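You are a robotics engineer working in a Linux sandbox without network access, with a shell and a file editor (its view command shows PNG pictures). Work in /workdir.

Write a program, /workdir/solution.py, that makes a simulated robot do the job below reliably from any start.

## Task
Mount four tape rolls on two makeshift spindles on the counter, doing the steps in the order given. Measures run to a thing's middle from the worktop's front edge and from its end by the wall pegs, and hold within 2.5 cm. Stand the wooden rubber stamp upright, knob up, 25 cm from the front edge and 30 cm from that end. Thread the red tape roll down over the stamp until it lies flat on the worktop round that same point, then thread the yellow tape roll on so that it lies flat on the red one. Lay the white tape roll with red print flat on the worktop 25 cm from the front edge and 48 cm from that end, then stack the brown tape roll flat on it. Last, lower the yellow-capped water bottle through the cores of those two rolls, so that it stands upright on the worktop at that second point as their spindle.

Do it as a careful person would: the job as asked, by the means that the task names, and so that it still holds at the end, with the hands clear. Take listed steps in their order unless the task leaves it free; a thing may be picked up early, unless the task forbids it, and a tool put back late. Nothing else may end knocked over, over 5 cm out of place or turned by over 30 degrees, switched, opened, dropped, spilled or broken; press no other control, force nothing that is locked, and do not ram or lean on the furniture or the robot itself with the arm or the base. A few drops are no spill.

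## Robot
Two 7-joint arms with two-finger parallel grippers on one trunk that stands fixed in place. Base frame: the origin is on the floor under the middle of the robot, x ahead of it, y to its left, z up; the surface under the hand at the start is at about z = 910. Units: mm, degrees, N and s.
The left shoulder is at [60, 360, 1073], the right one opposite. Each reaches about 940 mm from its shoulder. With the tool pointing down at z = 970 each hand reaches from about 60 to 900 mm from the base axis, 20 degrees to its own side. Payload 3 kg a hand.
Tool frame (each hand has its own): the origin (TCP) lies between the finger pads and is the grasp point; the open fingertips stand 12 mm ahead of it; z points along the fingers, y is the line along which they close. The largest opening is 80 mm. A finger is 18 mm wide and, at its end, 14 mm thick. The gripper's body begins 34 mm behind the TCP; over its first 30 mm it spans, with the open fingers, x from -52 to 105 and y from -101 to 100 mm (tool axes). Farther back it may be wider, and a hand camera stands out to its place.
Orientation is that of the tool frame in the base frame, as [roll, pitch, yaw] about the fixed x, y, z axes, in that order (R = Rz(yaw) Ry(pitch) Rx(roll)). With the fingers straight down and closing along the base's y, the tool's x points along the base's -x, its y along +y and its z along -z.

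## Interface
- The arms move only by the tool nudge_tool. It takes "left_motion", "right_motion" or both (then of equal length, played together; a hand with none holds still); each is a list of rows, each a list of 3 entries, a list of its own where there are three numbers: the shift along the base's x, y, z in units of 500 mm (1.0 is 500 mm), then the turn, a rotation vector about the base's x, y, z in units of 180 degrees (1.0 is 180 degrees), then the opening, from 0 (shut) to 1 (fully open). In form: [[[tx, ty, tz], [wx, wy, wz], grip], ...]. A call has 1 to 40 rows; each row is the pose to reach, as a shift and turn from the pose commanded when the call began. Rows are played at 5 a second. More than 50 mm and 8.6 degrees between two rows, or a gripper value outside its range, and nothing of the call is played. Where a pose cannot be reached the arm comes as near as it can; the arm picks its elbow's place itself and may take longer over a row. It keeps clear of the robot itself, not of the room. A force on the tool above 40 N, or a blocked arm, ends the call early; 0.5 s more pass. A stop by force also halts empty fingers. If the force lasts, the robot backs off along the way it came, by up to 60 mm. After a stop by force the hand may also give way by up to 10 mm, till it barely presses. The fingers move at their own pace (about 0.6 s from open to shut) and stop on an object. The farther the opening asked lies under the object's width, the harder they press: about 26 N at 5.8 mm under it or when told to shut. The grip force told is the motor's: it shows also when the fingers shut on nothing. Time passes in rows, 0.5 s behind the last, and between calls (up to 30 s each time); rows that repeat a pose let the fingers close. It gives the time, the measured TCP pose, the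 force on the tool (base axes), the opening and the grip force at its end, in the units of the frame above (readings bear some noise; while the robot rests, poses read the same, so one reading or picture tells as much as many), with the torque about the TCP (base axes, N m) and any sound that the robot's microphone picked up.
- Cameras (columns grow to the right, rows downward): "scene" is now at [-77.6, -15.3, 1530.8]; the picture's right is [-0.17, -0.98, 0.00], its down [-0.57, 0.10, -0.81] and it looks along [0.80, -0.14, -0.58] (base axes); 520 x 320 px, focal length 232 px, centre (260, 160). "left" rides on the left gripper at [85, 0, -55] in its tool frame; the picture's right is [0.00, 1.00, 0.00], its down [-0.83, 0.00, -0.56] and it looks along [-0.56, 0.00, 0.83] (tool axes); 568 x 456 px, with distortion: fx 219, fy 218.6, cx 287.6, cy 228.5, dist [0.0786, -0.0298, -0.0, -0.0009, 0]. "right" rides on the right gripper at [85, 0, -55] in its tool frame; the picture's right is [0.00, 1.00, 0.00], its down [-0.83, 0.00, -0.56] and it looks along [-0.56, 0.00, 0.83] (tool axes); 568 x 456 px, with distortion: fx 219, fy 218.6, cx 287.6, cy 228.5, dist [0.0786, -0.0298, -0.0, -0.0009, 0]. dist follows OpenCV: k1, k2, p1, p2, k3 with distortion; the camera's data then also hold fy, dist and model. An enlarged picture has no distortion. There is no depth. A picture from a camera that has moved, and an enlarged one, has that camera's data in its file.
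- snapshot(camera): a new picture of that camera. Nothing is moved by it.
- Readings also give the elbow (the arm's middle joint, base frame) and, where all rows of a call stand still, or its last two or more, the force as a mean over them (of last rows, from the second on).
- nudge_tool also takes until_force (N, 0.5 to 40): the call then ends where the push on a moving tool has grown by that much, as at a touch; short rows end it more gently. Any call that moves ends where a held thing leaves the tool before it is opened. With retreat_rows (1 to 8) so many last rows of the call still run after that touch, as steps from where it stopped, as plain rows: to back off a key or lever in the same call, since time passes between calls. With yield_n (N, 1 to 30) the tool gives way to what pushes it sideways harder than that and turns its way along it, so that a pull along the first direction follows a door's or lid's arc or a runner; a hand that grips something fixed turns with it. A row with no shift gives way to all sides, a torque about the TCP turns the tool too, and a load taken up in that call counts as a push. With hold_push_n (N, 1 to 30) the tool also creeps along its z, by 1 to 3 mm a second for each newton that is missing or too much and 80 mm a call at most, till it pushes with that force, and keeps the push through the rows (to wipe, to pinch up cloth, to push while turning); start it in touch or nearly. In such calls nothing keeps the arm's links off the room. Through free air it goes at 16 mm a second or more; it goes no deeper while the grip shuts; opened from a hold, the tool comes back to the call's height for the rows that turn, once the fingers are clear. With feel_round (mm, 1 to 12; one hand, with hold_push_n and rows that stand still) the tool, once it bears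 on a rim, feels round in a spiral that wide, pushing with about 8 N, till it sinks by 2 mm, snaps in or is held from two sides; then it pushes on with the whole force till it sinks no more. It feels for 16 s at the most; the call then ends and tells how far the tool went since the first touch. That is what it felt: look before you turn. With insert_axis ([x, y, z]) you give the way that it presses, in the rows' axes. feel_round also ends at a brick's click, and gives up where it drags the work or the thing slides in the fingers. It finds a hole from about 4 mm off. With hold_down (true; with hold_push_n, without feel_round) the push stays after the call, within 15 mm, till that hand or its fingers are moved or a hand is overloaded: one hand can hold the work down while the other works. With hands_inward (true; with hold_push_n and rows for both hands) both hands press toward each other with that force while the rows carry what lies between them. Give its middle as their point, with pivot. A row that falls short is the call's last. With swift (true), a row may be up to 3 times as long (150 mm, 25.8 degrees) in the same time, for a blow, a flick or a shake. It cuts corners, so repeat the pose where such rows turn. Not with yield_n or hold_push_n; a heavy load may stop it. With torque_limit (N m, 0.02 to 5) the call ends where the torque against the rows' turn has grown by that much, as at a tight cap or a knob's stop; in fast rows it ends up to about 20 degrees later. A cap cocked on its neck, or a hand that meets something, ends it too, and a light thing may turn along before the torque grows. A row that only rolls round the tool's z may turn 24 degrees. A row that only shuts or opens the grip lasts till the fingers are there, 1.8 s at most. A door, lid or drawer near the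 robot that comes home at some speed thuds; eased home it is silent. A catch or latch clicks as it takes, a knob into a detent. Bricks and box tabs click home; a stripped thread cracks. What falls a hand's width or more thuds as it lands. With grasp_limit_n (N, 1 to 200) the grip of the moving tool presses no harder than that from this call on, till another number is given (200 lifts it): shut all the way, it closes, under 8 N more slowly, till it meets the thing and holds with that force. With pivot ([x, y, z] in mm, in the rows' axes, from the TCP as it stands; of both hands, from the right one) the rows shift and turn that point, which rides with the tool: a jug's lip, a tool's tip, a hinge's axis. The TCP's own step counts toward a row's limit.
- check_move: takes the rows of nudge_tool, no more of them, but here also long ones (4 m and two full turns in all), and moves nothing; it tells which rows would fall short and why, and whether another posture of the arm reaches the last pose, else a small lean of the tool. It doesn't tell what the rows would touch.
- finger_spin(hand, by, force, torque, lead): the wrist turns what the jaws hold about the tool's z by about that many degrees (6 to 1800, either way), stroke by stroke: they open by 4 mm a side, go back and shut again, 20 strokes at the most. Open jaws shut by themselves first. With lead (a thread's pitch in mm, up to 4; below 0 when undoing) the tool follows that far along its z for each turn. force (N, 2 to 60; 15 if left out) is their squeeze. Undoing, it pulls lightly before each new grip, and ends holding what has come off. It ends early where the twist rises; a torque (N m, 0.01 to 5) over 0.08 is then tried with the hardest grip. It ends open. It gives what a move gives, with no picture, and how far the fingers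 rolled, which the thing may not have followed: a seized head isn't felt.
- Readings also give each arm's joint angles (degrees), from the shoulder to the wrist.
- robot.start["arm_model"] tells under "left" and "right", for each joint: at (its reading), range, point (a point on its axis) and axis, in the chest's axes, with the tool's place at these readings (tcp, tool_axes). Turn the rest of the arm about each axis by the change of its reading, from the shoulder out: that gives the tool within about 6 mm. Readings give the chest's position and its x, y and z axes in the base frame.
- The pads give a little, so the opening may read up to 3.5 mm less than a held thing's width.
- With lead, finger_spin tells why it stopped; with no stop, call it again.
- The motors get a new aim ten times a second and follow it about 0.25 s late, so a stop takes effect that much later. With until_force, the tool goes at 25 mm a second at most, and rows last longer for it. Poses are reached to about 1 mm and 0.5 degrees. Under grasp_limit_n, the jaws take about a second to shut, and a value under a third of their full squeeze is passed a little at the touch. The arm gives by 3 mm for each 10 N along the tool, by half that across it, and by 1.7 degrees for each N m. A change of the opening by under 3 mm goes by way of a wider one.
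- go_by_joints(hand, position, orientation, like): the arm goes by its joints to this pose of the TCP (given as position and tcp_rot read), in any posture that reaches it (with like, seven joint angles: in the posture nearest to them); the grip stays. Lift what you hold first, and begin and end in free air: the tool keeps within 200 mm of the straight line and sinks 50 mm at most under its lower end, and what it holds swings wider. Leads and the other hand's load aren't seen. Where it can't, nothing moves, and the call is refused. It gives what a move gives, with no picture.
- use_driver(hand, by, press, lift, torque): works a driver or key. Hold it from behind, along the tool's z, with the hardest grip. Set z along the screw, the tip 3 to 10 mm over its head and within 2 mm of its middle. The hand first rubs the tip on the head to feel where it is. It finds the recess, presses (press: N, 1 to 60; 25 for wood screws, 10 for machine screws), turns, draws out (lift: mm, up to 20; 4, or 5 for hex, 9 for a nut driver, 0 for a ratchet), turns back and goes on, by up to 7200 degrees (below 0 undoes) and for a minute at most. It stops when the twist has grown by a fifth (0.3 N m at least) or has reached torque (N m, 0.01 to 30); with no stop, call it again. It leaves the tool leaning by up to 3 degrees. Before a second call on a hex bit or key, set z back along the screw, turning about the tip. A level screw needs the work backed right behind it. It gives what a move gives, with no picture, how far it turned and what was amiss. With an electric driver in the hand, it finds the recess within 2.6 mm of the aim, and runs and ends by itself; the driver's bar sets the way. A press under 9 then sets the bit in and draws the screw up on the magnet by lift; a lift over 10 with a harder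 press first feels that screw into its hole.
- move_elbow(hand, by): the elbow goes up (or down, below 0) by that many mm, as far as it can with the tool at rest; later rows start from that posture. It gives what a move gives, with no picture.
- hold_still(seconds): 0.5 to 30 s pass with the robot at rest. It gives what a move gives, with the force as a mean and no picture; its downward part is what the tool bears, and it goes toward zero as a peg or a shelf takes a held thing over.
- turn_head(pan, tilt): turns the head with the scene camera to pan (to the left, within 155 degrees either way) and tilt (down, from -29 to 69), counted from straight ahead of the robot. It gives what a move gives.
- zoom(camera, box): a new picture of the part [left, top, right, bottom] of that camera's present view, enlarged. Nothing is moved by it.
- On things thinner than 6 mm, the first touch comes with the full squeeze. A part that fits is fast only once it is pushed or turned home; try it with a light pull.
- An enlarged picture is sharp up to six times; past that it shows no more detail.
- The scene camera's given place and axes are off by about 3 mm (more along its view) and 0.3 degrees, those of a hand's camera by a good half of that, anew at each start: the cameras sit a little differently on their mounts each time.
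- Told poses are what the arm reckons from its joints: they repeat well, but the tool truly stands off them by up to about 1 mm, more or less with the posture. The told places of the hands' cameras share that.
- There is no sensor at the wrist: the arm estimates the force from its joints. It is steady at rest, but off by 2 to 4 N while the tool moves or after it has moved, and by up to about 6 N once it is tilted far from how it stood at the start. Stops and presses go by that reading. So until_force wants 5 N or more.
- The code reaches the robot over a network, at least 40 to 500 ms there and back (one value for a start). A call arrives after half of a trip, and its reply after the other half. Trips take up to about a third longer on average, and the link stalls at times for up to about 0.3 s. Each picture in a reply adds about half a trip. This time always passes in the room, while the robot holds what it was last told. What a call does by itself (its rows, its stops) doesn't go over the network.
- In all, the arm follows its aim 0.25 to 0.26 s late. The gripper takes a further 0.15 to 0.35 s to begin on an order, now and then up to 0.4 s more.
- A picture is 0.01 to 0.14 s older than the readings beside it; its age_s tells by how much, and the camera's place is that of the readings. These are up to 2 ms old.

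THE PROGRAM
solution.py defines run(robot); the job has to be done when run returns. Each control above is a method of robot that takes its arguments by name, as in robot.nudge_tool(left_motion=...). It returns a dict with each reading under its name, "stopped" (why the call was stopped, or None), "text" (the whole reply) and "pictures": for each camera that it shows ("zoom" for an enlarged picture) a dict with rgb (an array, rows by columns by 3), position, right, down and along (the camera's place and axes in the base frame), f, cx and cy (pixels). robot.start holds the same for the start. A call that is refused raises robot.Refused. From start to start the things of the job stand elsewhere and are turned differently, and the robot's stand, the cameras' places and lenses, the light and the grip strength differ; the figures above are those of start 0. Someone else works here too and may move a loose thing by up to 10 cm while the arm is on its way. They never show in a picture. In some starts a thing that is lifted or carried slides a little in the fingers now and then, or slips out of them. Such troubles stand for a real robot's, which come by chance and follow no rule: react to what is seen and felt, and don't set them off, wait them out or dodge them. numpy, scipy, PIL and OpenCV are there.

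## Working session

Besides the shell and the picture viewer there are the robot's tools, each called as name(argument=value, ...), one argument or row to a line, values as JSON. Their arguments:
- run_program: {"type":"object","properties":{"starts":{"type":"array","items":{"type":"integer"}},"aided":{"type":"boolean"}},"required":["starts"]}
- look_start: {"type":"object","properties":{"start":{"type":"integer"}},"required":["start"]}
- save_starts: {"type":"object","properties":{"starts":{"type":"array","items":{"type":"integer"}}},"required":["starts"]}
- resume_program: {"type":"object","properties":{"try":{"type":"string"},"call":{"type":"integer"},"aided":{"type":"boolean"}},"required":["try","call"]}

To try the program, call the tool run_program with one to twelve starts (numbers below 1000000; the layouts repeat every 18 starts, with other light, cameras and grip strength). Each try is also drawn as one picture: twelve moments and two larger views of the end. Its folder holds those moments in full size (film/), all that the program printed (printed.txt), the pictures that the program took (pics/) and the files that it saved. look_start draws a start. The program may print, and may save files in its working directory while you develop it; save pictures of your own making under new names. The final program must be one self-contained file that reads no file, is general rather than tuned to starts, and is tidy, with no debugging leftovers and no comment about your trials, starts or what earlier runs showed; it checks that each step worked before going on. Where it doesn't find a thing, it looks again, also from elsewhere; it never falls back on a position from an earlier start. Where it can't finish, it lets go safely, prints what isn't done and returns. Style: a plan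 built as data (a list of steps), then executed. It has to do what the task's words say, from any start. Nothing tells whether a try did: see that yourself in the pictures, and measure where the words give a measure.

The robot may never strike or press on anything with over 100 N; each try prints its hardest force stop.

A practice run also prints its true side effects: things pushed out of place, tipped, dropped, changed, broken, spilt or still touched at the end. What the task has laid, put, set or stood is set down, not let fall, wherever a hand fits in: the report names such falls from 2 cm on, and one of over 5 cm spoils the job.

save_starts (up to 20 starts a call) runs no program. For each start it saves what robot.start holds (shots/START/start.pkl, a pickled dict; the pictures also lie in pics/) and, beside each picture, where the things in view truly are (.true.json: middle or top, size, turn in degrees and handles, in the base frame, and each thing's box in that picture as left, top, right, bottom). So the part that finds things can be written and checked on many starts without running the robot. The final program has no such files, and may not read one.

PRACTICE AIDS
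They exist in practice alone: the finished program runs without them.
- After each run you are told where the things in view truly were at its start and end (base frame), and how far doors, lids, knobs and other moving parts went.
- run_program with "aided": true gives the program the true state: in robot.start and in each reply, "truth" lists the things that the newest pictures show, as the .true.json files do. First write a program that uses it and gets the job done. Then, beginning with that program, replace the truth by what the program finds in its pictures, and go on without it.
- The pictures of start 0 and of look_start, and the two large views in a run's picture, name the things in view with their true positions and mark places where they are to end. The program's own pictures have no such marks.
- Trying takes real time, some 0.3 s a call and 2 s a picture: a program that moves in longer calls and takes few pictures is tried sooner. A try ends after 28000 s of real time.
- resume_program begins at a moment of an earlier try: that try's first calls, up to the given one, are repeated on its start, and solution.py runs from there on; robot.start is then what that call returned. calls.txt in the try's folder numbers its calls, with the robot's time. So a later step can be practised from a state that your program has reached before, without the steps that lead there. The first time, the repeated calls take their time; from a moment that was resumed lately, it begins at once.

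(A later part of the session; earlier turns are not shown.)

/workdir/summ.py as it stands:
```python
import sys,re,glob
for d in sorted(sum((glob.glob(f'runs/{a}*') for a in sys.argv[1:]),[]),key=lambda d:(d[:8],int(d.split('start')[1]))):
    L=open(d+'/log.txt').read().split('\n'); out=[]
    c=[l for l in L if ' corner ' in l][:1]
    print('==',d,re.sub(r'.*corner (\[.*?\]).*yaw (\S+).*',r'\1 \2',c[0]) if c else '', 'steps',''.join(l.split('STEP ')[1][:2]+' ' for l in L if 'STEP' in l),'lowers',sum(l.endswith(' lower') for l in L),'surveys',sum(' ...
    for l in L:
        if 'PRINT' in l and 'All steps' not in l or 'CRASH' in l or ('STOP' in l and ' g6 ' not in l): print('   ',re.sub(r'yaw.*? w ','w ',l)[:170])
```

run_program(
  starts=[2,4,6,5,7,3,8],
  aided=true,
)

```text
start 2: the program ran to its end; ended at 155 s after 85 calls; force stops 0; side effects: none; picture: runs/025_start2/film.png
truly, at the start (base frame, mm): rubber stamp middle [619.0, -4.0, 949.0], turned -180.0 degrees; service counter worktop top [788.0, -750.0, 910.0], turned -90.0 degrees; tape roll middle [590.0, 192.0, 935.0], turned 15.0 degrees; tape roll middle [740.0, 206.0, 935.0], turned -108.0 degrees; tape roll middle [625.0, -209.0, 935.0], turned -7.0 degrees; tape roll middle [780.0, -281.0, 935.0], turned 180.0 degrees; water bottle middle [853.0, -158.0, 1016.0], turned 48.0 degrees; lid middle [853.0, -158.0, 1120.0], turned 48.0 degrees; kitchen scale tare button middle [842.0, 11.0, 929.0], slid to -0.0 (shut 0.0, open 2.0); kitchen scale middle [928.0, 66.0, 919.0], turned -90.0 degrees; top left service counter drawer middle [725.0, 21.0, 778.0], slid to 0.0 (shut 0.0, open 475.0)
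truly, at the end (base frame, mm): rubber stamp middle [728.0, 47.0, 949.0], turned -60.0 degrees; service counter worktop top [788.0, -750.0, 910.0], turned -90.0 degrees; tape roll middle [590.0, 192.0, 935.0], turned 15.0 degrees; tape roll middle [740.0, 206.0, 935.0], turned -108.0 degrees; tape roll middle [625.0, -209.0, 935.0], turned -7.0 degrees; tape roll middle [780.0, -281.0, 935.0], turned 180.0 degrees; water bottle middle [853.0, -158.0, 1016.0], turned 48.0 degrees; microfibre cloth middle [629.0, -702.0, 913.0], its own corners [[501.0, -561.0, 913.0], [488.0, -820.0, 913.0], [750.0, -837.0, 913.0], [763.0, -577.0, 913.0]], 100% lying open; lid middle [853.0, -158.0, 1120.0], turned 48.0 degrees
truly, parts that move: kitchen scale tare button slides from 0 (shut) to 2 (open) mm: -0 at the start, -0 to -0 on the way, -0 at the end; top left service counter drawer slides from 0 (shut) to 475 (open) mm: 0 at the start, 0 to 0 on the way, 0 at the end; second socket switch turns from -7 (shut) to 7 (open) degrees: 7 at the start, 7 to 7 on the way, 7 at the end; second left service counter drawer slides from 0 (shut) to 475 (open) mm: 0 at the start, 0 to 0 on the way, 0 at the end; socket switch turns from -7 (shut) to 7 (open) degrees: -7 at the start, -7 to -7 on the way, -7 at the end; third left service counter drawer slides from 0 (shut) to 475 (open) mm: 0 at the start, 0 to 0 on the way, 0 at the end
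Trouble: FAULT laid.
Not done: thread the red roll down over the stamp; thread the yellow roll on to the red one; lay the white roll on the second point; stack the brown roll on the white one; lower the bottle through both cores.

start 4: the program ran to its end; ended at 212 s after 115 calls; force stops 0; side effects: none; picture: runs/025_start4/film.png
truly, at the start (base frame, mm): rubber stamp middle [567.0, -78.0, 949.0], turned -180.0 degrees; service counter worktop top [788.0, -750.0, 910.0], turned -90.0 degrees; tape roll middle [637.0, 230.0, 935.0], turned -46.0 degrees; tape roll middle [786.0, 216.0, 935.0], turned 106.0 degrees; tape roll middle [658.0, -295.0, 935.0], turned -47.0 degrees; tape roll middle [827.0, -359.0, 935.0], turned -104.0 degrees; water bottle middle [863.0, -233.0, 1016.0], turned -96.0 degrees; lid middle [863.0, -233.0, 1120.0], turned -96.0 degrees
truly, at the end (base frame, mm): rubber stamp middle [729.0, 47.0, 949.0], turned -50.0 degrees; service counter worktop top [788.0, -750.0, 910.0], turned -90.0 degrees; tape roll middle [637.0, 230.0, 935.0], turned -46.0 degrees; tape roll middle [786.0, 216.0, 935.0], turned 106.0 degrees; tape roll middle [658.0, -295.0, 935.0], turned -47.0 degrees; tape roll middle [827.0, -359.0, 935.0], turned -104.0 degrees; water bottle middle [863.0, -233.0, 1016.0], turned -96.0 degrees; lid middle [863.0, -233.0, 1120.0], turned -96.0 degrees; microfibre cloth middle [629.0, -702.0, 913.0], its own corners [[501.0, -561.0, 913.0], [488.0, -820.0, 913.0], [750.0, -837.0, 913.0], [763.0, -577.0, 913.0]], 100% lying open
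truly, parts that move: kitchen scale tare button slides from 0 (shut) to 2 (open) mm: -0 at the start, -0 to -0 on the way, -0 at the end; second socket switch turns from -7 (shut) to 7 (open) degrees: 7 at the start, 7 to 7 on the way, 7 at the end; top left service counter drawer slides from 0 (shut) to 475 (open) mm: 0 at the start, 0 to 0 on the way, 0 at the end; second left service counter drawer slides from 0 (shut) to 475 (open) mm: 0 at the start, 0 to 0 on the way, 0 at the end; third left service counter drawer slides from 0 (shut) to 475 (open) mm: 0 at the start, 0 to 0 on the way, 0 at the end
Trouble: FAULT laid.
Not done: thread the red roll down over the stamp; thread the yellow roll on to the red one; lay the white roll on the second point; stack the brown roll on the white one; lower the bottle through both cores.

start 6: the program ran to its end; ended at 152 s after 86 calls; force stops 0; side effects: none; picture: runs/025_start6/film.png
truly, at the start (base frame, mm): rubber stamp middle [524.0, -45.0, 949.0], turned 180.0 degrees; service counter worktop top [788.0, -700.0, 910.0], turned -90.0 degrees; tape roll middle [600.0, 181.0, 935.0], turned 180.0 degrees; tape roll middle [789.0, 231.0, 935.0], turned -23.0 degrees; tape roll middle [624.0, -237.0, 935.0], turned -155.0 degrees; tape roll middle [780.0, -307.0, 935.0], turned 180.0 degrees; water bottle middle [852.0, -191.0, 1016.0], turned -119.0 degrees; lid middle [852.0, -191.0, 1120.0], turned -119.0 degrees
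truly, at the end (base frame, mm): rubber stamp middle [730.0, 101.0, 949.0], turned 20.0 degrees; service counter worktop top [788.0, -700.0, 910.0], turned -90.0 degrees; tape roll middle [600.0, 181.0, 935.0], turned 180.0 degrees; tape roll middle [789.0, 231.0, 935.0], turned -23.0 degrees; tape roll middle [624.0, -237.0, 935.0], turned -155.0 degrees; tape roll middle [780.0, -307.0, 935.0], turned 180.0 degrees; water bottle middle [852.0, -191.0, 1016.0], turned -119.0 degrees; microfibre cloth middle [629.0, -652.0, 913.0], its own corners [[500.0, -511.0, 913.0], [487.0, -771.0, 913.0], [750.0, -787.0, 913.0], [763.0, -527.0, 913.0]], 100% lying open; lid middle [852.0, -191.0, 1120.0], turned -119.0 degrees
truly, parts that move: kitchen scale tare button slides from 0 (shut) to 2 (open) mm: -0 at the start, -0 to -0 on the way, -0 at the end; top left service counter drawer slides from 0 (shut) to 475 (open) mm: 0 at the start, 0 to 0 on the way, 0 at the end; second left service counter drawer slides from 0 (shut) to 475 (open) mm: 0 at the start, 0 to 0 on the way, 0 at the end; third left service counter drawer slides from 0 (shut) to 475 (open) mm: 0 at the start, 0 to 0 on the way, 0 at the end
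Trouble: FAULT laid.
Not done: thread the red roll down over the stamp; thread the yellow roll on to the red one; lay the white roll on the second point; stack the brown roll on the white one; lower the bottle through both cores.

start 5: the program ran to its end; ended at 234 s after 169 calls; force stops 0; side effects: none; picture: runs/025_start5/film.png
truly, at the start (base frame, mm): rubber stamp middle [571.0, 20.0, 949.0], turned -180.0 degrees; service counter worktop top [788.0, -800.0, 910.0], turned -90.0 degrees; tape roll middle [607.0, 194.0, 935.0], turned -95.0 degrees; tape roll middle [787.0, 183.0, 935.0], turned 176.0 degrees; tape roll middle [610.0, -326.0, 935.0], turned -95.0 degrees; tape roll middle [773.0, -373.0, 935.0], turned -164.0 degrees; water bottle middle [834.0, -209.0, 1016.0], turned -170.0 degrees; lid middle [834.0, -209.0, 1120.0], turned -170.0 degrees
truly, at the end (base frame, mm): service counter worktop top [788.0, -800.0, 910.0], turned -90.0 degrees; tape roll middle [727.0, -3.0, 935.0], turned -100.0 degrees; tape roll middle [727.0, -3.0, 985.0], turned 164.0 degrees; tape roll middle [721.0, -146.0, 935.0], turned -119.0 degrees; tape roll middle [785.0, -382.0, 935.0], turned -176.0 degrees; water bottle middle [834.0, -209.0, 1016.0], turned -170.0 degrees; lid middle [834.0, -209.0, 1120.0], turned -170.0 degrees
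truly, parts that move: kitchen scale tare button slides from 0 (shut) to 2 (open) mm: -0 at the start, -0 to -0 on the way, -0 at the end; second socket switch turns from -7 (shut) to 7 (open) degrees: 7 at the start, 7 to 7 on the way, 7 at the end; socket switch turns from -7 (shut) to 7 (open) degrees: -7 at the start, -7 to -7 on the way, -7 at the end; top left service counter drawer slides from 0 (shut) to 475 (open) mm: 0 at the start, 0 to 0 on the way, 0 at the end; second left service counter drawer slides from 0 (shut) to 475 (open) mm: 0 at the start, 0 to 0 on the way, 0 at the end
Trouble: things have moved while the brown was on its way.
Trouble: no hand can get at the white.
Trouble: no hand can get at the white.
Trouble: no hand can get at the white.
Trouble: no hand can get at the white.
Trouble: no hand can get at the white.
Not done: lay the white roll on the second point; stack the brown roll on the white one; lower the bottle through both cores.

start 7: the program ran to its end; ended at 283 s after 195 calls; force stops 0; side effects: none; picture: runs/025_start7/film.png
truly, at the start (base frame, mm): rubber stamp middle [646.0, -92.0, 949.0], turned -180.0 degrees; service counter worktop top [788.0, -750.0, 910.0], turned -90.0 degrees; tape roll middle [601.0, 170.0, 935.0], turned -175.0 degrees; tape roll middle [750.0, 166.0, 935.0], turned 180.0 degrees; tape roll middle [570.0, -264.0, 935.0], turned 38.0 degrees; tape roll middle [746.0, -334.0, 935.0], turned 87.0 degrees; water bottle middle [875.0, -173.0, 1016.0], turned 150.0 degrees; lid middle [875.0, -173.0, 1120.0], turned 150.0 degrees
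truly, at the end (base frame, mm): service counter worktop top [788.0, -750.0, 910.0], turned -90.0 degrees; tape roll middle [727.0, 50.0, 935.0], turned 176.0 degrees; tape roll middle [727.0, 51.0, 985.0], turned -165.0 degrees; tape roll middle [727.0, -129.0, 935.0], turned 121.0 degrees; tape roll middle [726.0, -129.0, 985.0], turned 100.0 degrees; water bottle middle [724.0, -133.0, 1016.0], turned 145.0 degrees; lid middle [724.0, -133.0, 1120.0], turned 145.0 degrees; microfibre cloth middle [629.0, -702.0, 913.0], its own corners [[501.0, -561.0, 913.0], [488.0, -820.0, 913.0], [750.0, -837.0, 913.0], [763.0, -577.0, 913.0]], 100% lying open
truly, parts that move: kitchen scale tare button slides from 0 (shut) to 2 (open) mm: -0 at the start, -0 to -0 on the way, -0 at the end; second socket switch turns from -7 (shut) to 7 (open) degrees: 7 at the start, 7 to 7 on the way, 7 at the end; top left service counter drawer slides from 0 (shut) to 475 (open) mm: 0 at the start, 0 to 0 on the way, 0 at the end; second left service counter drawer slides from 0 (shut) to 475 (open) mm: 0 at the start, 0 to 0 on the way, 0 at the end; socket switch turns from -7 (shut) to 7 (open) degrees: -7 at the start, -7 to -7 on the way, -7 at the end
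Trouble: the stamp slipped from the fingers.
Trouble: the white slipped from the fingers.
All steps are done.

start 3: the program ran to its end; ended at 300 s after 168 calls; force stops 0; side effects: none; picture: runs/025_start3/film.png
truly, at the start (base frame, mm): rubber stamp middle [704.0, -161.0, 949.0], turned -180.0 degrees; service counter worktop top [788.0, -800.0, 910.0], turned -90.0 degrees; tape roll middle [669.0, 146.0, 935.0], turned 137.0 degrees; tape roll middle [803.0, 150.0, 935.0], turned 180.0 degrees; tape roll middle [695.0, -333.0, 935.0], turned -22.0 degrees; tape roll middle [833.0, -367.0, 935.0], turned 180.0 degrees; water bottle middle [861.0, -268.0, 1016.0], turned 3.0 degrees; lid middle [861.0, -268.0, 1120.0], turned 3.0 degrees; kitchen scale tare button middle [895.0, -75.0, 929.0], slid to -0.0 (shut 0.0, open 2.0); top left service counter drawer middle [725.0, -29.0, 778.0], slid to 0.0 (shut 0.0, open 475.0); kitchen scale middle [981.0, -20.0, 919.0], turned -90.0 degrees
truly, at the end (base frame, mm): service counter worktop top [788.0, -800.0, 910.0], turned -90.0 degrees; tape roll middle [729.0, -2.0, 935.0], turned 128.0 degrees; tape roll middle [728.0, -2.0, 985.0], turned -179.0 degrees; tape roll middle [726.0, -180.0, 935.0], turned -8.0 degrees; tape roll middle [726.0, -180.0, 985.0], turned 147.0 degrees; water bottle middle [725.0, -181.0, 1016.0], turned 6.0 degrees; lid middle [725.0, -181.0, 1120.0], turned 6.0 degrees
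truly, parts that move: kitchen scale tare button slides from 0 (shut) to 2 (open) mm: -0 at the start, -0 to -0 on the way, -0 at the end; top left service counter drawer slides from 0 (shut) to 475 (open) mm: 0 at the start, 0 to 0 on the way, 0 at the end; socket switch turns from -7 (shut) to 7 (open) degrees: -7 at the start, -7 to -7 on the way, -7 at the end; second socket switch turns from -7 (shut) to 7 (open) degrees: 7 at the start, 7 to 7 on the way, 7 at the end; second left service counter drawer slides from 0 (shut) to 475 (open) mm: 0 at the start, 0 to 0 on the way, 0 at the end
Trouble: the bottle slipped from the fingers.
All steps are done.

start 8: the program ran to its end; ended at 286 s after 177 calls; force stops 0; side effects: none; picture: runs/025_start8/film.png
truly, at the start (base frame, mm): rubber stamp middle [561.0, -193.0, 949.0], turned -180.0 degrees; service counter worktop top [838.0, -800.0, 910.0], turned -90.0 degrees; tape roll middle [643.0, 119.0, 935.0], turned 34.0 degrees; tape roll middle [833.0, 167.0, 935.0], turned 130.0 degrees; tape roll middle [650.0, -313.0, 935.0], turned 180.0 degrees; tape roll middle [804.0, -344.0, 935.0], turned -91.0 degrees; water bottle middle [922.0, -227.0, 1016.0], turned 6.0 degrees; lid middle [922.0, -227.0, 1120.0], turned 6.0 degrees
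truly, at the end (base frame, mm): service counter worktop top [838.0, -800.0, 910.0], turned -90.0 degrees; tape roll middle [778.0, -1.0, 935.0], turned -35.0 degrees; tape roll middle [778.0, -1.0, 985.0], turned 71.0 degrees; tape roll middle [780.0, -179.0, 935.0], turned -161.0 degrees; tape roll middle [780.0, -179.0, 985.0], turned -63.0 degrees; water bottle middle [780.0, -180.0, 1016.0], turned 5.0 degrees; lid middle [780.0, -180.0, 1120.0], turned 5.0 degrees
truly, parts that move: top left service counter drawer slides from 0 (shut) to 475 (open) mm: 0 at the start, 0 to 0 on the way, 0 at the end; kitchen scale tare button slides from 0 (shut) to 2 (open) mm: -0 at the start, -0 to -0 on the way, -0 at the end; second left service counter drawer slides from 0 (shut) to 475 (open) mm: 0 at the start, 0 to 0 on the way, 0 at the end; socket switch turns from -7 (shut) to 7 (open) degrees: -7 at the start, -7 to -7 on the way, -7 at the end; second socket switch turns from -7 (shut) to 7 (open) degrees: 7 at the start, 7 to 7 on the way, 7 at the end
Trouble: things have moved while the brown was on its way.
All steps are done.
```

```bash
cd /workdir; python3 summ.py 025; grep -E "BEFORE|DOWN|OPEN" runs/025_start[246]/log.txt | cut -c6-150
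```

```text
== runs/025_start2 [478.  350.2 910. ] 0.0 steps st st  lowers 1 surveys 3 missed ['36stamp', '36stamp']
     22   44.2 PRINT Trouble: FAULT laid.
     85  155.2 PRINT Not done: thread the red roll down over the stamp; thread the yellow roll on to the red one; lay the white roll on the second point; stack the brown roll
== runs/025_start3 [479.4 300.7 910. ] -0.4 steps st re ye wh br bo bo  lowers 6 surveys 3 missed ['137bottle']
    125  217.2 PRINT Trouble: the bottle slipped from the fingers.
== runs/025_start4 [479. 350. 910.] -0.2 steps st st st  lowers 1 surveys 4 missed ['36stamp', '36stamp', '36stamp', '36stamp', '36stamp', '66stamp', '66stamp', '66stamp', '66stamp']
     22   44.2 PRINT Trouble: FAULT laid.
    115  212.2 PRINT Not done: thread the red roll down over the stamp; thread the yellow roll on to the red one; lay the white roll on the second point; stack the brown roll
== runs/025_start5 [479. 298. 910.] 0.0 steps st re ye wh br wh wh wh wh wh  lowers 5 surveys 6 missed ['104white', '115white']
    104  138.9 PRINT Trouble: things have moved while the brown was on its way.
    129  174.9 PRINT Trouble: no hand can get at the white.
    139  189.5 PRINT Trouble: no hand can get at the white.
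    149  204.2 PRINT Trouble: no hand can get at the white.
    159  218.8 PRINT Trouble: no hand can get at the white.
    169  234.0 PRINT Trouble: no hand can get at the white.
    169  234.0 PRINT Not done: lay the white roll on the second point; stack the brown roll on the white one; lower the bottle through both cores.
== runs/025_start6 [478. 400. 910.] 0.2 steps st st  lowers 1 surveys 3 missed ['37stamp', '37stamp', '37stamp', '37stamp', '65stamp', '65stamp', '65stamp']
     23   48.3 PRINT Trouble: FAULT laid.
     86  152.4 PRINT Not done: thread the red roll down over the stamp; thread the yellow roll on to the red one; lay the white roll on the second point; stack the brown roll
== runs/025_start7 [477. 350. 910.] 0.0 steps st st re ye wh wh br bo  lowers 6 surveys 4 missed ['34stamp', '34stamp', '124white', '124white', '124white', '124white', '164bottle']
     19   32.8    mv r 8 [724.8  48.5 992.1] w 25.9 gf 0.0 F [-0.3, -0.3, 0.9] g STOP stopped in row 8 (right hand): the held thing left the tool; the commanded pose is now t
     20   34.3 PRINT Trouble: the stamp slipped from the fingers.
    110  165.0 PRINT Trouble: the white slipped from the fingers.
== runs/025_start8 [527.9 299.1 910. ] 0.2 steps st re ye wh br br bo  lowers 7 surveys 3 missed ['42brown', '62brown', '102white', '113white']
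    102  165.8 PRINT Trouble: things have moved while the brown was on its way.
025_start2/log.txt: 46   93.7 BEFORE [572.9   1.1 947.6] t24.7 [557.6  -4.4 982.8] [([556.0, -4.0, 984.0], 24, -71.0)]
025_start2/log.txt: 49   96.0 DOWN [([557.0, -4.0, 956.0], 24, -71.0)]
025_start2/log.txt: 51   98.0 OPEN [([571.0, 0.0, 949.0], 0, -71.0)]
025_start4/log.txt: 46   93.5 BEFORE [587.8   8.7 967. ] t55.3 [557.9  19.9 989.1] [([558.0, 20.0, 989.0], 56, -20.0)]
025_start4/log.txt: 49   96.3 DOWN [([558.0, 19.0, 960.0], 56, -20.0)]
025_start4/log.txt: 51   98.1 OPEN [([537.0, 19.0, 932.0], 108, 162.0)]
025_start4/log.txt: 77  152.6 BEFORE [562.   14.2 947.8] t10.2 [558.3  19.9 985.9] [([558.0, 20.0, 985.0], 11, -61.0)]
025_start4/log.txt: 80  155.0 DOWN [([558.0, 20.0, 956.0], 11, -61.0)]
025_start4/log.txt: 82  156.9 OPEN [([559.0, 18.0, 949.0], 0, -58.0)]
025_start6/log.txt: 46   93.0 BEFORE [586.4  45.4 962.8] t44.8 [559.1  45.3 990.3] [([558.0, 46.0, 993.0], 45, 0.0)]
025_start6/log.txt: 49   95.5 DOWN [([559.0, 46.0, 964.0], 45, 0.0)]
025_start6/log.txt: 51   97.3 OPEN [([570.0, 48.0, 949.0], 0, 11.0)]
```

```bash
cd /workdir && ls && wc -l src/*.py && cat src/p0_base.py src/p3_arms.py
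```

```text
build.py
corner.pkl
data.py
ed.py
errs.pkl
ev.py
fitrows.pkl
lib.py
mkfault.py
mont.py
o.txt
ortho.py
pics
runs
rv.py
shots
side.py
solution.py
src
src_bak3
start0
summ.py
t1.py
t2.py
t3.py
t_bot.py
t_bot2.py
t_cal.py
t_cor.py
t_cor2.py
t_cor3.py
t_err.py
t_fall.py
t_fall2.py
t_find.py
t_fit.py
t_hue.py
t_pad.py
t_res.py
t_res2.py
t_s2.py
t_s3.py
t_show.py
t_slide.py
t_spk.py
t_sup.py
t_tune.py
tab.py
  148 src/aided.py
   11 src/dbg.py
   65 src/dev.py
   19 src/exp.py
   52 src/fault.py
   10 src/lay.py
  228 src/p0_base.py
  216 src/p1_vision.py
  229 src/p2_find.py
  143 src/p3_arms.py
  124 src/p4_plan.py
  477 src/p5_job.py
 1722 total
"""Mount four tape rolls on two makeshift spindles: a rubber stamp and a water bottle.

Lengths are in mm and angles in degrees. A pose is a 4 x 4 matrix in the robot's base frame;
a thing's own frame has its origin in the middle of its foot and its z along its axis.
"""
from collections import Counter
from dataclasses import dataclass
from itertools import islice, product
from operator import itemgetter

import cv2
import numpy as np
from scipy import ndimage
from scipy.spatial import cKDTree
from scipy.spatial.transform import Rotation

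# ------------------------------------------------------------------------------------ the plan


@dataclass(frozen=True)
class Step:
    words: str
    thing: str
    spot: tuple        # from the worktop's front edge, and from its end by the wall pegs
    height: float = 0  # of the thing's foot over the worktop
    centre_on: str = None


FIRST_SPOT, SECOND_SPOT = (250, 300), (250, 480)
PLAN = [
    Step("stand the rubber stamp upright on the first point", "stamp", FIRST_SPOT),
    Step("thread the red roll down over the stamp", "red", FIRST_SPOT, 0, "stamp"),
    Step("thread the yellow roll on to the red one", "yellow", FIRST_SPOT, 50, "red"),
    Step("lay the white roll on the second point", "white", SECOND_SPOT),
    Step("stack the brown roll on the white one", "brown", SECOND_SPOT, 50, "white"),
    Step("lower the bottle through both cores", "bottle", SECOND_SPOT, 0, "brown"),
]

# ------------------------------------------------------------------------------------ geometry

WORKTOP_Z = 910.0
UP = np.array([0.0, 0.0, 1.0])


def pose_of(position=(0, 0, 0), rotation=None):
    pose = np.eye(4)
    pose[:3, 3] = position
    if rotation is not None:
        pose[:3, :3] = rotation
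    return pose


def turn(axes, *angles):
    """Rotation matrix of turns about the named axes, each about the axes turned so far."""
    return Rotation.from_euler(axes, list(angles), degrees=True).as_matrix().reshape(3, 3)


def pointing(yaw, lean=0.0):
    """Tool orientation: fingers down, then leant away from the camera's side, then turned."""
    return turn("ZY", yaw, 180 - lean)


def place(pose, points):
    return points @ pose[:3, :3].T + pose[:3, 3]


def shifted(pose, shift):
    return pose_of(pose[:3, 3] + shift, pose[:3, :3])


def inverse(pose):
    return pose_of(-pose[:3, :3].T @ pose[:3, 3], pose[:3, :3].T)


def unit(vectors):
    return vectors / (np.linalg.norm(vectors, axis=-1, keepdims=True) + 1e-12)


def tilt_of(pose):
    return np.degrees(np.arccos(np.clip(pose[2, 2], -1, 1)))


def has_fallen(pose):
    return tilt_of(pose) > 45


def level(pose):
    """The least rotation that stands the pose's z upright."""
    axis = np.cross(pose[:3, 2], UP)
    return Rotation.from_rotvec(unit(axis) * np.radians(tilt_of(pose))).as_matrix()


def apart(a, b):
    """Distance in plan between two poses."""
    return np.linalg.norm(a[:2, 3] - b[:2, 3])


def ring(radius, z, count=64):
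    angles = np.linspace(0, 2 * np.pi, count, endpoint=False)
    return np.c_[radius * np.cos(angles), radius * np.sin(angles), np.full(count, float(z))]


def lathe(profile, count=64):
    return np.vstack([ring(radius, z, count) for radius, z in profile])


def rounded_block(half_x, half_y, bottom, top, radius):
    ball = lathe([(radius * np.cos(a), radius * np.sin(a)) for a in np.radians([-90, -45, 0, 45, 90])], 8)
    middles = product((radius - half_x, half_x - radius), (radius - half_y, half_y - radius),
                      (bottom + radius, top - radius))
    return np.vstack([ball + middle for middle in middles])


def skin(profile, spacing=7.0):
    """Points all over a turned surface."""
    rings = []
    for start, end in zip(profile, profile[1:]):
        for radius, z in np.linspace(start, end, int(np.hypot(*np.subtract(end, start)) / spacing) + 2):
            rings.append(ring(radius, z, int(2 * np.pi * radius / spacing) + 1))
    return np.unique(np.vstack(rings).round(1), axis=0)


# ---------------------------------------------------------------------------------- the things

LIGHT = np.array([1, 1, 1]) / 3
RED, YELLOW, ORANGE = np.array([[1, -.5, -.5], [.5, .5, -1], [1, 0, -1]])
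CORE_RADIUS, TAPE_RADIUS, ROLL_RADIUS, ROLL_HEIGHT = 38.0, 40.5, 50.3, 50.0


@dataclass(frozen=True, eq=False)
class Shape:
    kind: str
    hue: tuple          # range of hue, and least saturation, of its telling colour
    tint: np.ndarray    # weights of red, green and blue that set it off from grey
    tinted: list        # convex parts of that colour
    spots: np.ndarray   # points that show that colour
    points: np.ndarray  # points all over it
    profile: list       # its outer radius at rising heights
    bore: float
    fallen: list        # poses in which it can lie on the worktop, knocked over

    @property
    def height(self):
        return self.profile[-1][1]

    @property
    def radius(self):
        return max(radius for radius, _ in self.profile)

    def contains(self, points, margin):
        radii, heights = np.transpose(self.profile)
        radius, z = np.hypot(points[..., 0], points[..., 1]), points[..., 2]
        return (0 < z) & (z < self.height) & (self.bore - margin < radius) & (radius < np.interp(z, heights, radii) + margin)


def lying(height, tip=90, twist=0):
    return pose_of(UP * height, turn("YZ", tip, twist))


def roll_shape(hue, tint):
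    side = [(ROLL_RADIUS, 0), (ROLL_RADIUS, ROLL_HEIGHT)]
    spots = lathe([(45.5, 0), (ROLL_RADIUS, 8), (ROLL_RADIUS, 25), (ROLL_RADIUS, 42), (45.5, ROLL_HEIGHT)], 36)
    points = skin([(CORE_RADIUS, 0), *side, (CORE_RADIUS, ROLL_HEIGHT)], 11)
    return Shape("roll", hue, tint, [lathe(side)], spots, points, side, CORE_RADIUS, [lying(ROLL_RADIUS)])


def stamp_shape():
    neck = [(8.5, 17), (6.9, 35)]
    knob = [(6.9, 35), (15.2, 57), (15.6, 61), (15.1, 66), (12.4, 71.3), (7, 75.2), (0, 77.5)]
    parts = [rounded_block(30.4, 15.4, 4, 17, 2.5), lathe(neck, 24), lathe(knob, 40)]
    block = np.array(list(product(np.linspace(-30, 30, 7), (-15, 0, 15), (0, 17))))
    return Shape("stamp", (42, 67, .3), ORANGE, parts, lathe([(10, 17), (5, 45), (10, 60), (6, 70)], 10),
                 np.vstack([block, skin(neck + knob[1:], 6)]), [(34, 0), (34, 16.9), *neck, *knob[1:]], 0,
                 [lying(16, 90, 90), lying(31), lying(34, 108)])


def bottle_shape():
    body = [(28, 0), (32, 6), (32, 132), (13, 190)]
    cap = [(15.6, 198.5), (15.6, 214.8), (14.5, 216.3)]
    return Shape("bottle", (70, 100, .5), YELLOW, [lathe(cap, 40)], lathe([(9, 206), (9, 212)], 12),
                 skin(body + cap, 11), body + cap, 0, [lying(32)])


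SHAPES = {
    "red": roll_shape((-20, 22, .3), RED),
    "yellow": roll_shape((68, 100, .35), YELLOW),
    "brown": roll_shape((35, 67, .22), ORANGE),
    "white": roll_shape((-20, 22, .3), LIGHT),
    "stamp": stamp_shape(),
    "bottle": bottle_shape(),
}
LABEL_RADIUS, LABEL_TOP = 33.1, 109.8  # the upper edge of the white on the bottle's label

# ------------------------------------------------------------------------------------ the hand

# Boxes in the tool frame, each as its ranges of x, y and z.
HAND_BODY = np.array([
    [(-23, 23), (-104, 104), (-122, -34)],   # slab that carries the fingers
    [(-53, -23), (-18, 18), (-82, -42)],     # box on its back
    [(75, 112), (-16, 16), (-82, -46)],      # camera
    [(23, 80), (-8, 8), (-97, -62)],         # camera's bracket
    [(-46, 46), (-46, 46), (-260, -100)],    # wrist
    [(-30, 30), (0, 92), (-152, -108)],      # grip on the wrist
], float)
FINGER_SLICES = [(0, 14.5, -7, 12), (5, 18, -13, -7), (8, 22, -20, -13), (10, 26, -34, -20)]


def finger_boxes(opening):
    return np.array([[(-9.5, 9.5), sorted((side * (opening / 2 + inner), side * (opening / 2 + outer))), (top, tip)]
                     for side in (1, -1) for inner, outer, top, tip in FINGER_SLICES])


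def hand_boxes(opening):
    return np.vstack([HAND_BODY, finger_boxes(opening)])


def box_corners(box):
    return np.array(list(product(*box)), float)


def box_distance(boxes, points):
    """Signed distance from the nearest box to the nearest point."""
    if not len(points):
        return np.inf
    over = np.abs(points[:, None] - boxes.mean(2)) - np.ptp(boxes, axis=2) / 2
    return (np.linalg.norm(np.maximum(over, 0), axis=2) + np.minimum(over.max(2), 0)).min()


# ------------------------------------------------------------------------------------ the arms

SHOULDERS = {"left": np.array([60, 360, 1073.0]), "right": np.array([60, -360, 1073.0])}
OUTWARD = {"left": 1, "right": -1}
TOOL_LENGTH, WRIST_OFFSET, WRIST_RADIUS, ARM_REACH = 207, 88, 70, 713
FULLY_OPEN = 80.0


class Trouble(Exception):
    """Something did not go as planned."""


def wrist_of(side, tool):
    flange = tool[:3, 3] - TOOL_LENGTH * tool[:3, 2]
    out = flange - SHOULDERS[side]
    return flange - WRIST_OFFSET * unit(out - (out @ tool[:3, 2]) * tool[:3, 2])


def spare_reach(side, tool):
    return ARM_REACH - np.linalg.norm(wrist_of(side, tool) - SHOULDERS[side])


def within_reach(side, tool, spare):
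    """The pose, drawn toward the shoulder until the arm has this much reach to spare."""
    for _ in range(8):
        inward = unit((SHOULDERS[side] - tool[:3, 3]) * [1, 1, 0])
        tool = shifted(tool, inward * max(spare - spare_reach(side, tool), 0))
    return tool


def last_joint(side, tool):
    """The angle that the joint which rolls the hand takes at this pose."""
    x, y, _ = place(inverse(tool), wrist_of(side, tool))
    return (OUTWARD[side] * np.degrees(np.arctan2(y, x)) + 225) % 360 - 225


def yaw_of(side, tool):
    """The tool's turn about the vertical, counted the way that the last joint can go."""
    x, y, _ = tool[:3, 3] - SHOULDERS[side]
    middle = np.degrees(np.arctan2(y, x)) - 45 * OUTWARD[side]
    return (np.degrees(np.arctan2(-tool[0, 1], tool[1, 1])) - middle + 180) % 360 - 180 + middle


def blend(side, start, goal):
    """The straight way between two poses, as a function of the share gone; its length; and its turn."""
    first, last = yaw_of(side, start), yaw_of(side, goal)
    base = turn("Z", -first) @ start[:3, :3]
    tip = Rotation.from_matrix(turn("Z", -last) @ goal[:3, :3] @ base.T).as_rotvec()
    shift = goal[:3, 3] - start[:3, 3]

    def pose_at(share):
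        rotation = turn("Z", first + share * (last - first)) @ Rotation.from_rotvec(share * tip).as_matrix() @ base
        return pose_of(start[:3, 3] + share * shift, rotation)

    return pose_at, np.linalg.norm(shift), abs(last - first) + np.degrees(np.linalg.norm(tip))


def backed(tool, distance):
    return shifted(tool, -distance * tool[:3, 2])


@dataclass
class Load:
    name: str
    grip: "Grip"
    seat: np.ndarray   # its pose in the tool frame
    haven: np.ndarray  # near where to put it down if it cannot go to its place


class Hand:
    """One arm with its gripper and camera."""

    def __init__(self, robot, side):
        self.robot, self.side = robot, side
        self.opening, self.load = FULLY_OPEN, None
        self.read(robot.start)
        picture = robot.start["pictures"][side]
        self.white = white_point(picture)
        self.camera_offset = camera_offset(View(picture, self.white), self.tool, self.width)

    def read(self, reply):
        rotation = Rotation.from_euler("xyz", reply[f"{self.side}_tcp_rot"], degrees=True).as_matrix()
        self.tool = pose_of(reply[f"{self.side}_position"], rotation)
        self.width, self.elbow = reply[f"{self.side}_width"], np.array(reply[f"{self.side}_elbow"])

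    def look(self, other):
        """A new picture, with the fingers and the other arm marked as being in the way."""
        picture = self.robot.snapshot(camera=self.side)["pictures"][self.side]
        view = View(picture, self.white, self.tool[:3, :3] @ self.camera_offset)
        own = [*finger_boxes(self.width), [(-23, 23), (-104, 104), (-60, -34)]]
        forearm = [joint + lathe([(50, -50), (75, 0), (50, 50)], 8)
                   for joint in (other.elbow, wrist_of(other.side, other.tool))]
        parts = [place(other.tool, box_corners(box)) for box in hand_boxes(other.width)] + [np.vstack(forearm)]
        view.clear = view.without([place(self.tool, box_corners(box)) for box in own]
                                  + [part for part in parts if view.depth(part).min() > 20])
        return view

    def play(self, poses, **options):
        """Go through the poses, five a second. Gives the reason for an early stop, if any."""
        rows = [[list((pose[:3, 3] - self.tool[:3, 3]) / 500),
                 list(Rotation.from_matrix(pose[:3, :3] @ self.tool[:3, :3].T).as_rotvec() / np.pi),
                 self.opening / FULLY_OPEN] for pose in poses]
        try:
            reply = self.robot.nudge_tool(**{f"{self.side}_motion": rows}, **options)
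        except self.robot.Refused as refusal:
            raise Trouble(f"a move was refused ({refusal})") from refusal
        self.read(reply)
        return reply["stopped"]

    def set_opening(self, opening):
        self.opening = opening
        self.play([self.tool] * 3)

    def holds(self):
        return self.width > max(self.opening + 0.8, 5)

    def release(self):
        """Open the fingers round the load, which is given back."""
        load, self.load = self.load, None
        self.set_opening(load.grip.release)
        return load

    def move(self, goal, step=30, guard=None):
        """Go straight to the goal, `step` mm a row. With a guard (N), stop at a touch and give False."""
        for _ in range(6):
            pose_at, length, angle = blend(self.side, self.tool, goal)
            share = min(1, 37 * step / (length + 1e-9), 150 / (angle + 1e-9))
            count = int(share * max(length / step, angle / 5.4)) + 2
            eased = share * (1 - np.cos(np.pi * np.arange(1, count + 1) / count)) / 2
            stopped = self.play(map(pose_at, eased), **({"until_force": guard} if guard else {}))
            if self.load and not self.holds():
                raise Trouble(f"the {self.release().name} slipped from the fingers")
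            if stopped and guard and "force" in stopped:
                return False
            if stopped and "left the tool" not in stopped:
                raise Trouble(f"the {self.side} arm was {stopped}")
            if not stopped and share == 1:
                break
        if np.linalg.norm(goal[:3, 3] - self.tool[:3, 3]) > 12:
            raise Trouble(f"the {self.side} arm fell short of its aim")
        return True
```

```bash
cd /workdir && cat src/p4_plan.py
```

```text
# ---------------------------------------------------------------------- choosing grips and ways

HOVER = 70  # how far back from a grip the hand takes its close look
KNOB = UP * 60.5  # the middle of the stamp's knob
FROM_ABOVE = [side * lean for side in (1, -1) for lean in range(45, 136, 15)]  # leans toward a lying thing's axis


@dataclass(frozen=True)
class Grip:
    at: tuple       # the TCP in the thing's frame
    lean: float     # of the fingers against the thing's axis
    opening: float  # on the way in
    squeeze: float  # the opening asked while holding
    release: float  # on the way out
    cost: float = 0

    def tool(self, pose, angle):
        return pose @ pose_of(rotation=turn("Z", angle)) @ pose_of(self.at, pointing(0, self.lean))


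def grips_for(name, pose, on_stamp):
    """Ways to hold a thing. A roll is taken by its wall, and high up if the hand must clear the stamp's knob."""
    kind, fallen = SHAPES[name].kind, has_fallen(pose)
    if kind == "roll":
        return [Grip((0, side * 43.7, 48 if on_stamp else 45 if fallen else 36), lean, 34, 0, 20, abs(lean))
                for side in (1, -1) for lean in ((40, -45) if fallen else (0, 25))]
    if kind == "stamp" and fallen:
        return [Grip(KNOB - 3.5 * pointing(0, lean)[:, 2], lean, 48, 27, 56, abs(lean)) for lean in FROM_ABOVE]
    if kind == "stamp":
        return [Grip((0, 0, 50), lean, 60, 26, 60, abs(lean - 10) / 2) for lean in (10, 0, 20, 30)]
    if fallen:
        return [Grip(UP * 205, lean, 60, 28, 70, abs(lean)) for lean in FROM_ABOVE]
    return [Grip((0, 0, 203), lean, 70, 0, 70, abs(lean - 50) / 4) for lean in (50, 40, 30, 60)]


def gap_to(points, side, tool, opening, load=None):
    """Least distance from the hand, its wrist and its load to the points."""
    points = points[np.linalg.norm(points - (tool[:3, 3] - 60 * tool[:3, 2]), axis=1) < 300]
    if not len(points):
        return np.inf
    local = place(inverse(tool), points)
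    gap = min(box_distance(hand_boxes(opening), local),
              np.linalg.norm(points - wrist_of(side, tool), axis=1).min() - WRIST_RADIUS)
    if load:
        shape, (x, y, z) = SHAPES[load.name], place(inverse(load.seat), local).T
        over = np.array([np.hypot(x, y) - shape.radius, abs(z - shape.height / 2) - shape.height / 2])
        gap = min(gap, (np.linalg.norm(np.maximum(over, 0), axis=0) + np.minimum(over.max(0), 0)).min())
    return gap


@dataclass
class Room:
    """What a hand has to keep clear of."""
    things: np.ndarray
    clutter: np.ndarray

    def cost(self, side, tool, opening, load=None, margin=20):
        """What speaks against a hand at this pose: infinite if it is out of reach or strikes something."""
        reach, joint = spare_reach(side, tool), last_joint(side, tool)
        bottom = (tool[2, 3] + (hand_boxes(opening) * tool[2, :3, None]).min(2).sum(1)).min()
        if reach < 3 or not -200 < joint < 108 or tool[2, 2] > -0.45 or bottom < WORKTOP_Z + 1:
            return np.inf
        gap = gap_to(self.things, side, tool, opening, load)
        if gap < 1.5:
            return np.inf
        return (4 * max(margin - gap, 0) + 1.5 * max(12 - gap_to(self.clutter, side, tool, opening, load), 0)
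                + max(20 - reach, 0) + (abs(joint + 15) / 45) ** 2)

    def best(self, side, tools, opening, shifts):
        """The cheapest of some tool poses, each judged at shifts(tool) as well, and its cost."""
        ranked = sorted(((self.cost(side, tool, opening), index) for index, tool in enumerate(tools)))
        best = (np.inf, None)
        for cost, index in ranked:
            if cost >= best[0]:
                break
            cost = max(cost, *(self.cost(side, pose, opening) for pose in shifts(tools[index])))
            best = min(best, (cost, tools[index]), key=itemgetter(0))
        return best

    def way_cost(self, side, way, opening, load, bound):
        """The worst cost along a way; it is not followed farther once that passes the bound."""
        worst = 0
        for start, goal in zip(way, way[1:]):
            pose_at, length, angle = blend(side, start, goal)
            for share in np.linspace(0, 1, int(length / 22 + angle / 12) + 2)[1:]:
                tool = pose_at(share)
                drag = 4 * max(WORKTOP_Z + 20 - lowest(load.name, tool @ load.seat), 0) if load else 0
                worst = max(worst, self.cost(side, tool, opening, load) + drag)
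                if worst >= bound:
                    return np.inf
        return worst

    def route(self, hand, goal):
        """Poses by which the hand gets to the goal. A load is kept as low as it can be."""
        def via(share, aside, z):
            pose = pose_at(share)
            pose[:3, 3] = [*(pose[:2, 3] + aside), z]
            return within_reach(hand.side, pose, 12)

        def effort(way):
            points = np.array([pose[:3, 3] for pose in way])
            heights = (points[1:, 2] + points[:-1, 2]) / 2 - points[:, 2].min()
            return np.linalg.norm(np.diff(points, axis=0), axis=1) @ (1 + heights / (150 if hand.load else 1500)) / 20

        pose_at = blend(hand.side, hand.tool, goal)[0]
        ways = [[hand.tool, goal]]
        for rise, aside in product((0, 30, 70, 120, 180), ((0, 0), (-90, 0), (-180, 0), (0, 120), (0, -120))):
            z = min(max(hand.tool[2, 3], goal[2, 3]) + rise, 1330)
            first, last = via(0, (0, 0), z), via(1, (0, 0), z)
            ways += [[hand.tool, via(share, aside, z), goal] for share in (0, 0.35, 0.65, 1)]
            ways += [[hand.tool, first, via(0.5, aside, z), last, goal], [hand.tool, via(0, aside, z), via(1, aside, z), goal]]
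        floor = self.cost(hand.side, goal, hand.opening, hand.load)
        least, chosen = np.inf, None
        for base, way in sorted(((effort(way) + len(way), way) for way in ways), key=itemgetter(0)):
            if base + floor >= least:
                break
            cost = base + self.way_cost(hand.side, way, hand.opening, hand.load, least - base)
            if cost < least:
                least, chosen = cost, way
        if chosen is None:
            raise Trouble(f"the {hand.side} hand has no free way")
        return chosen[1:]
```

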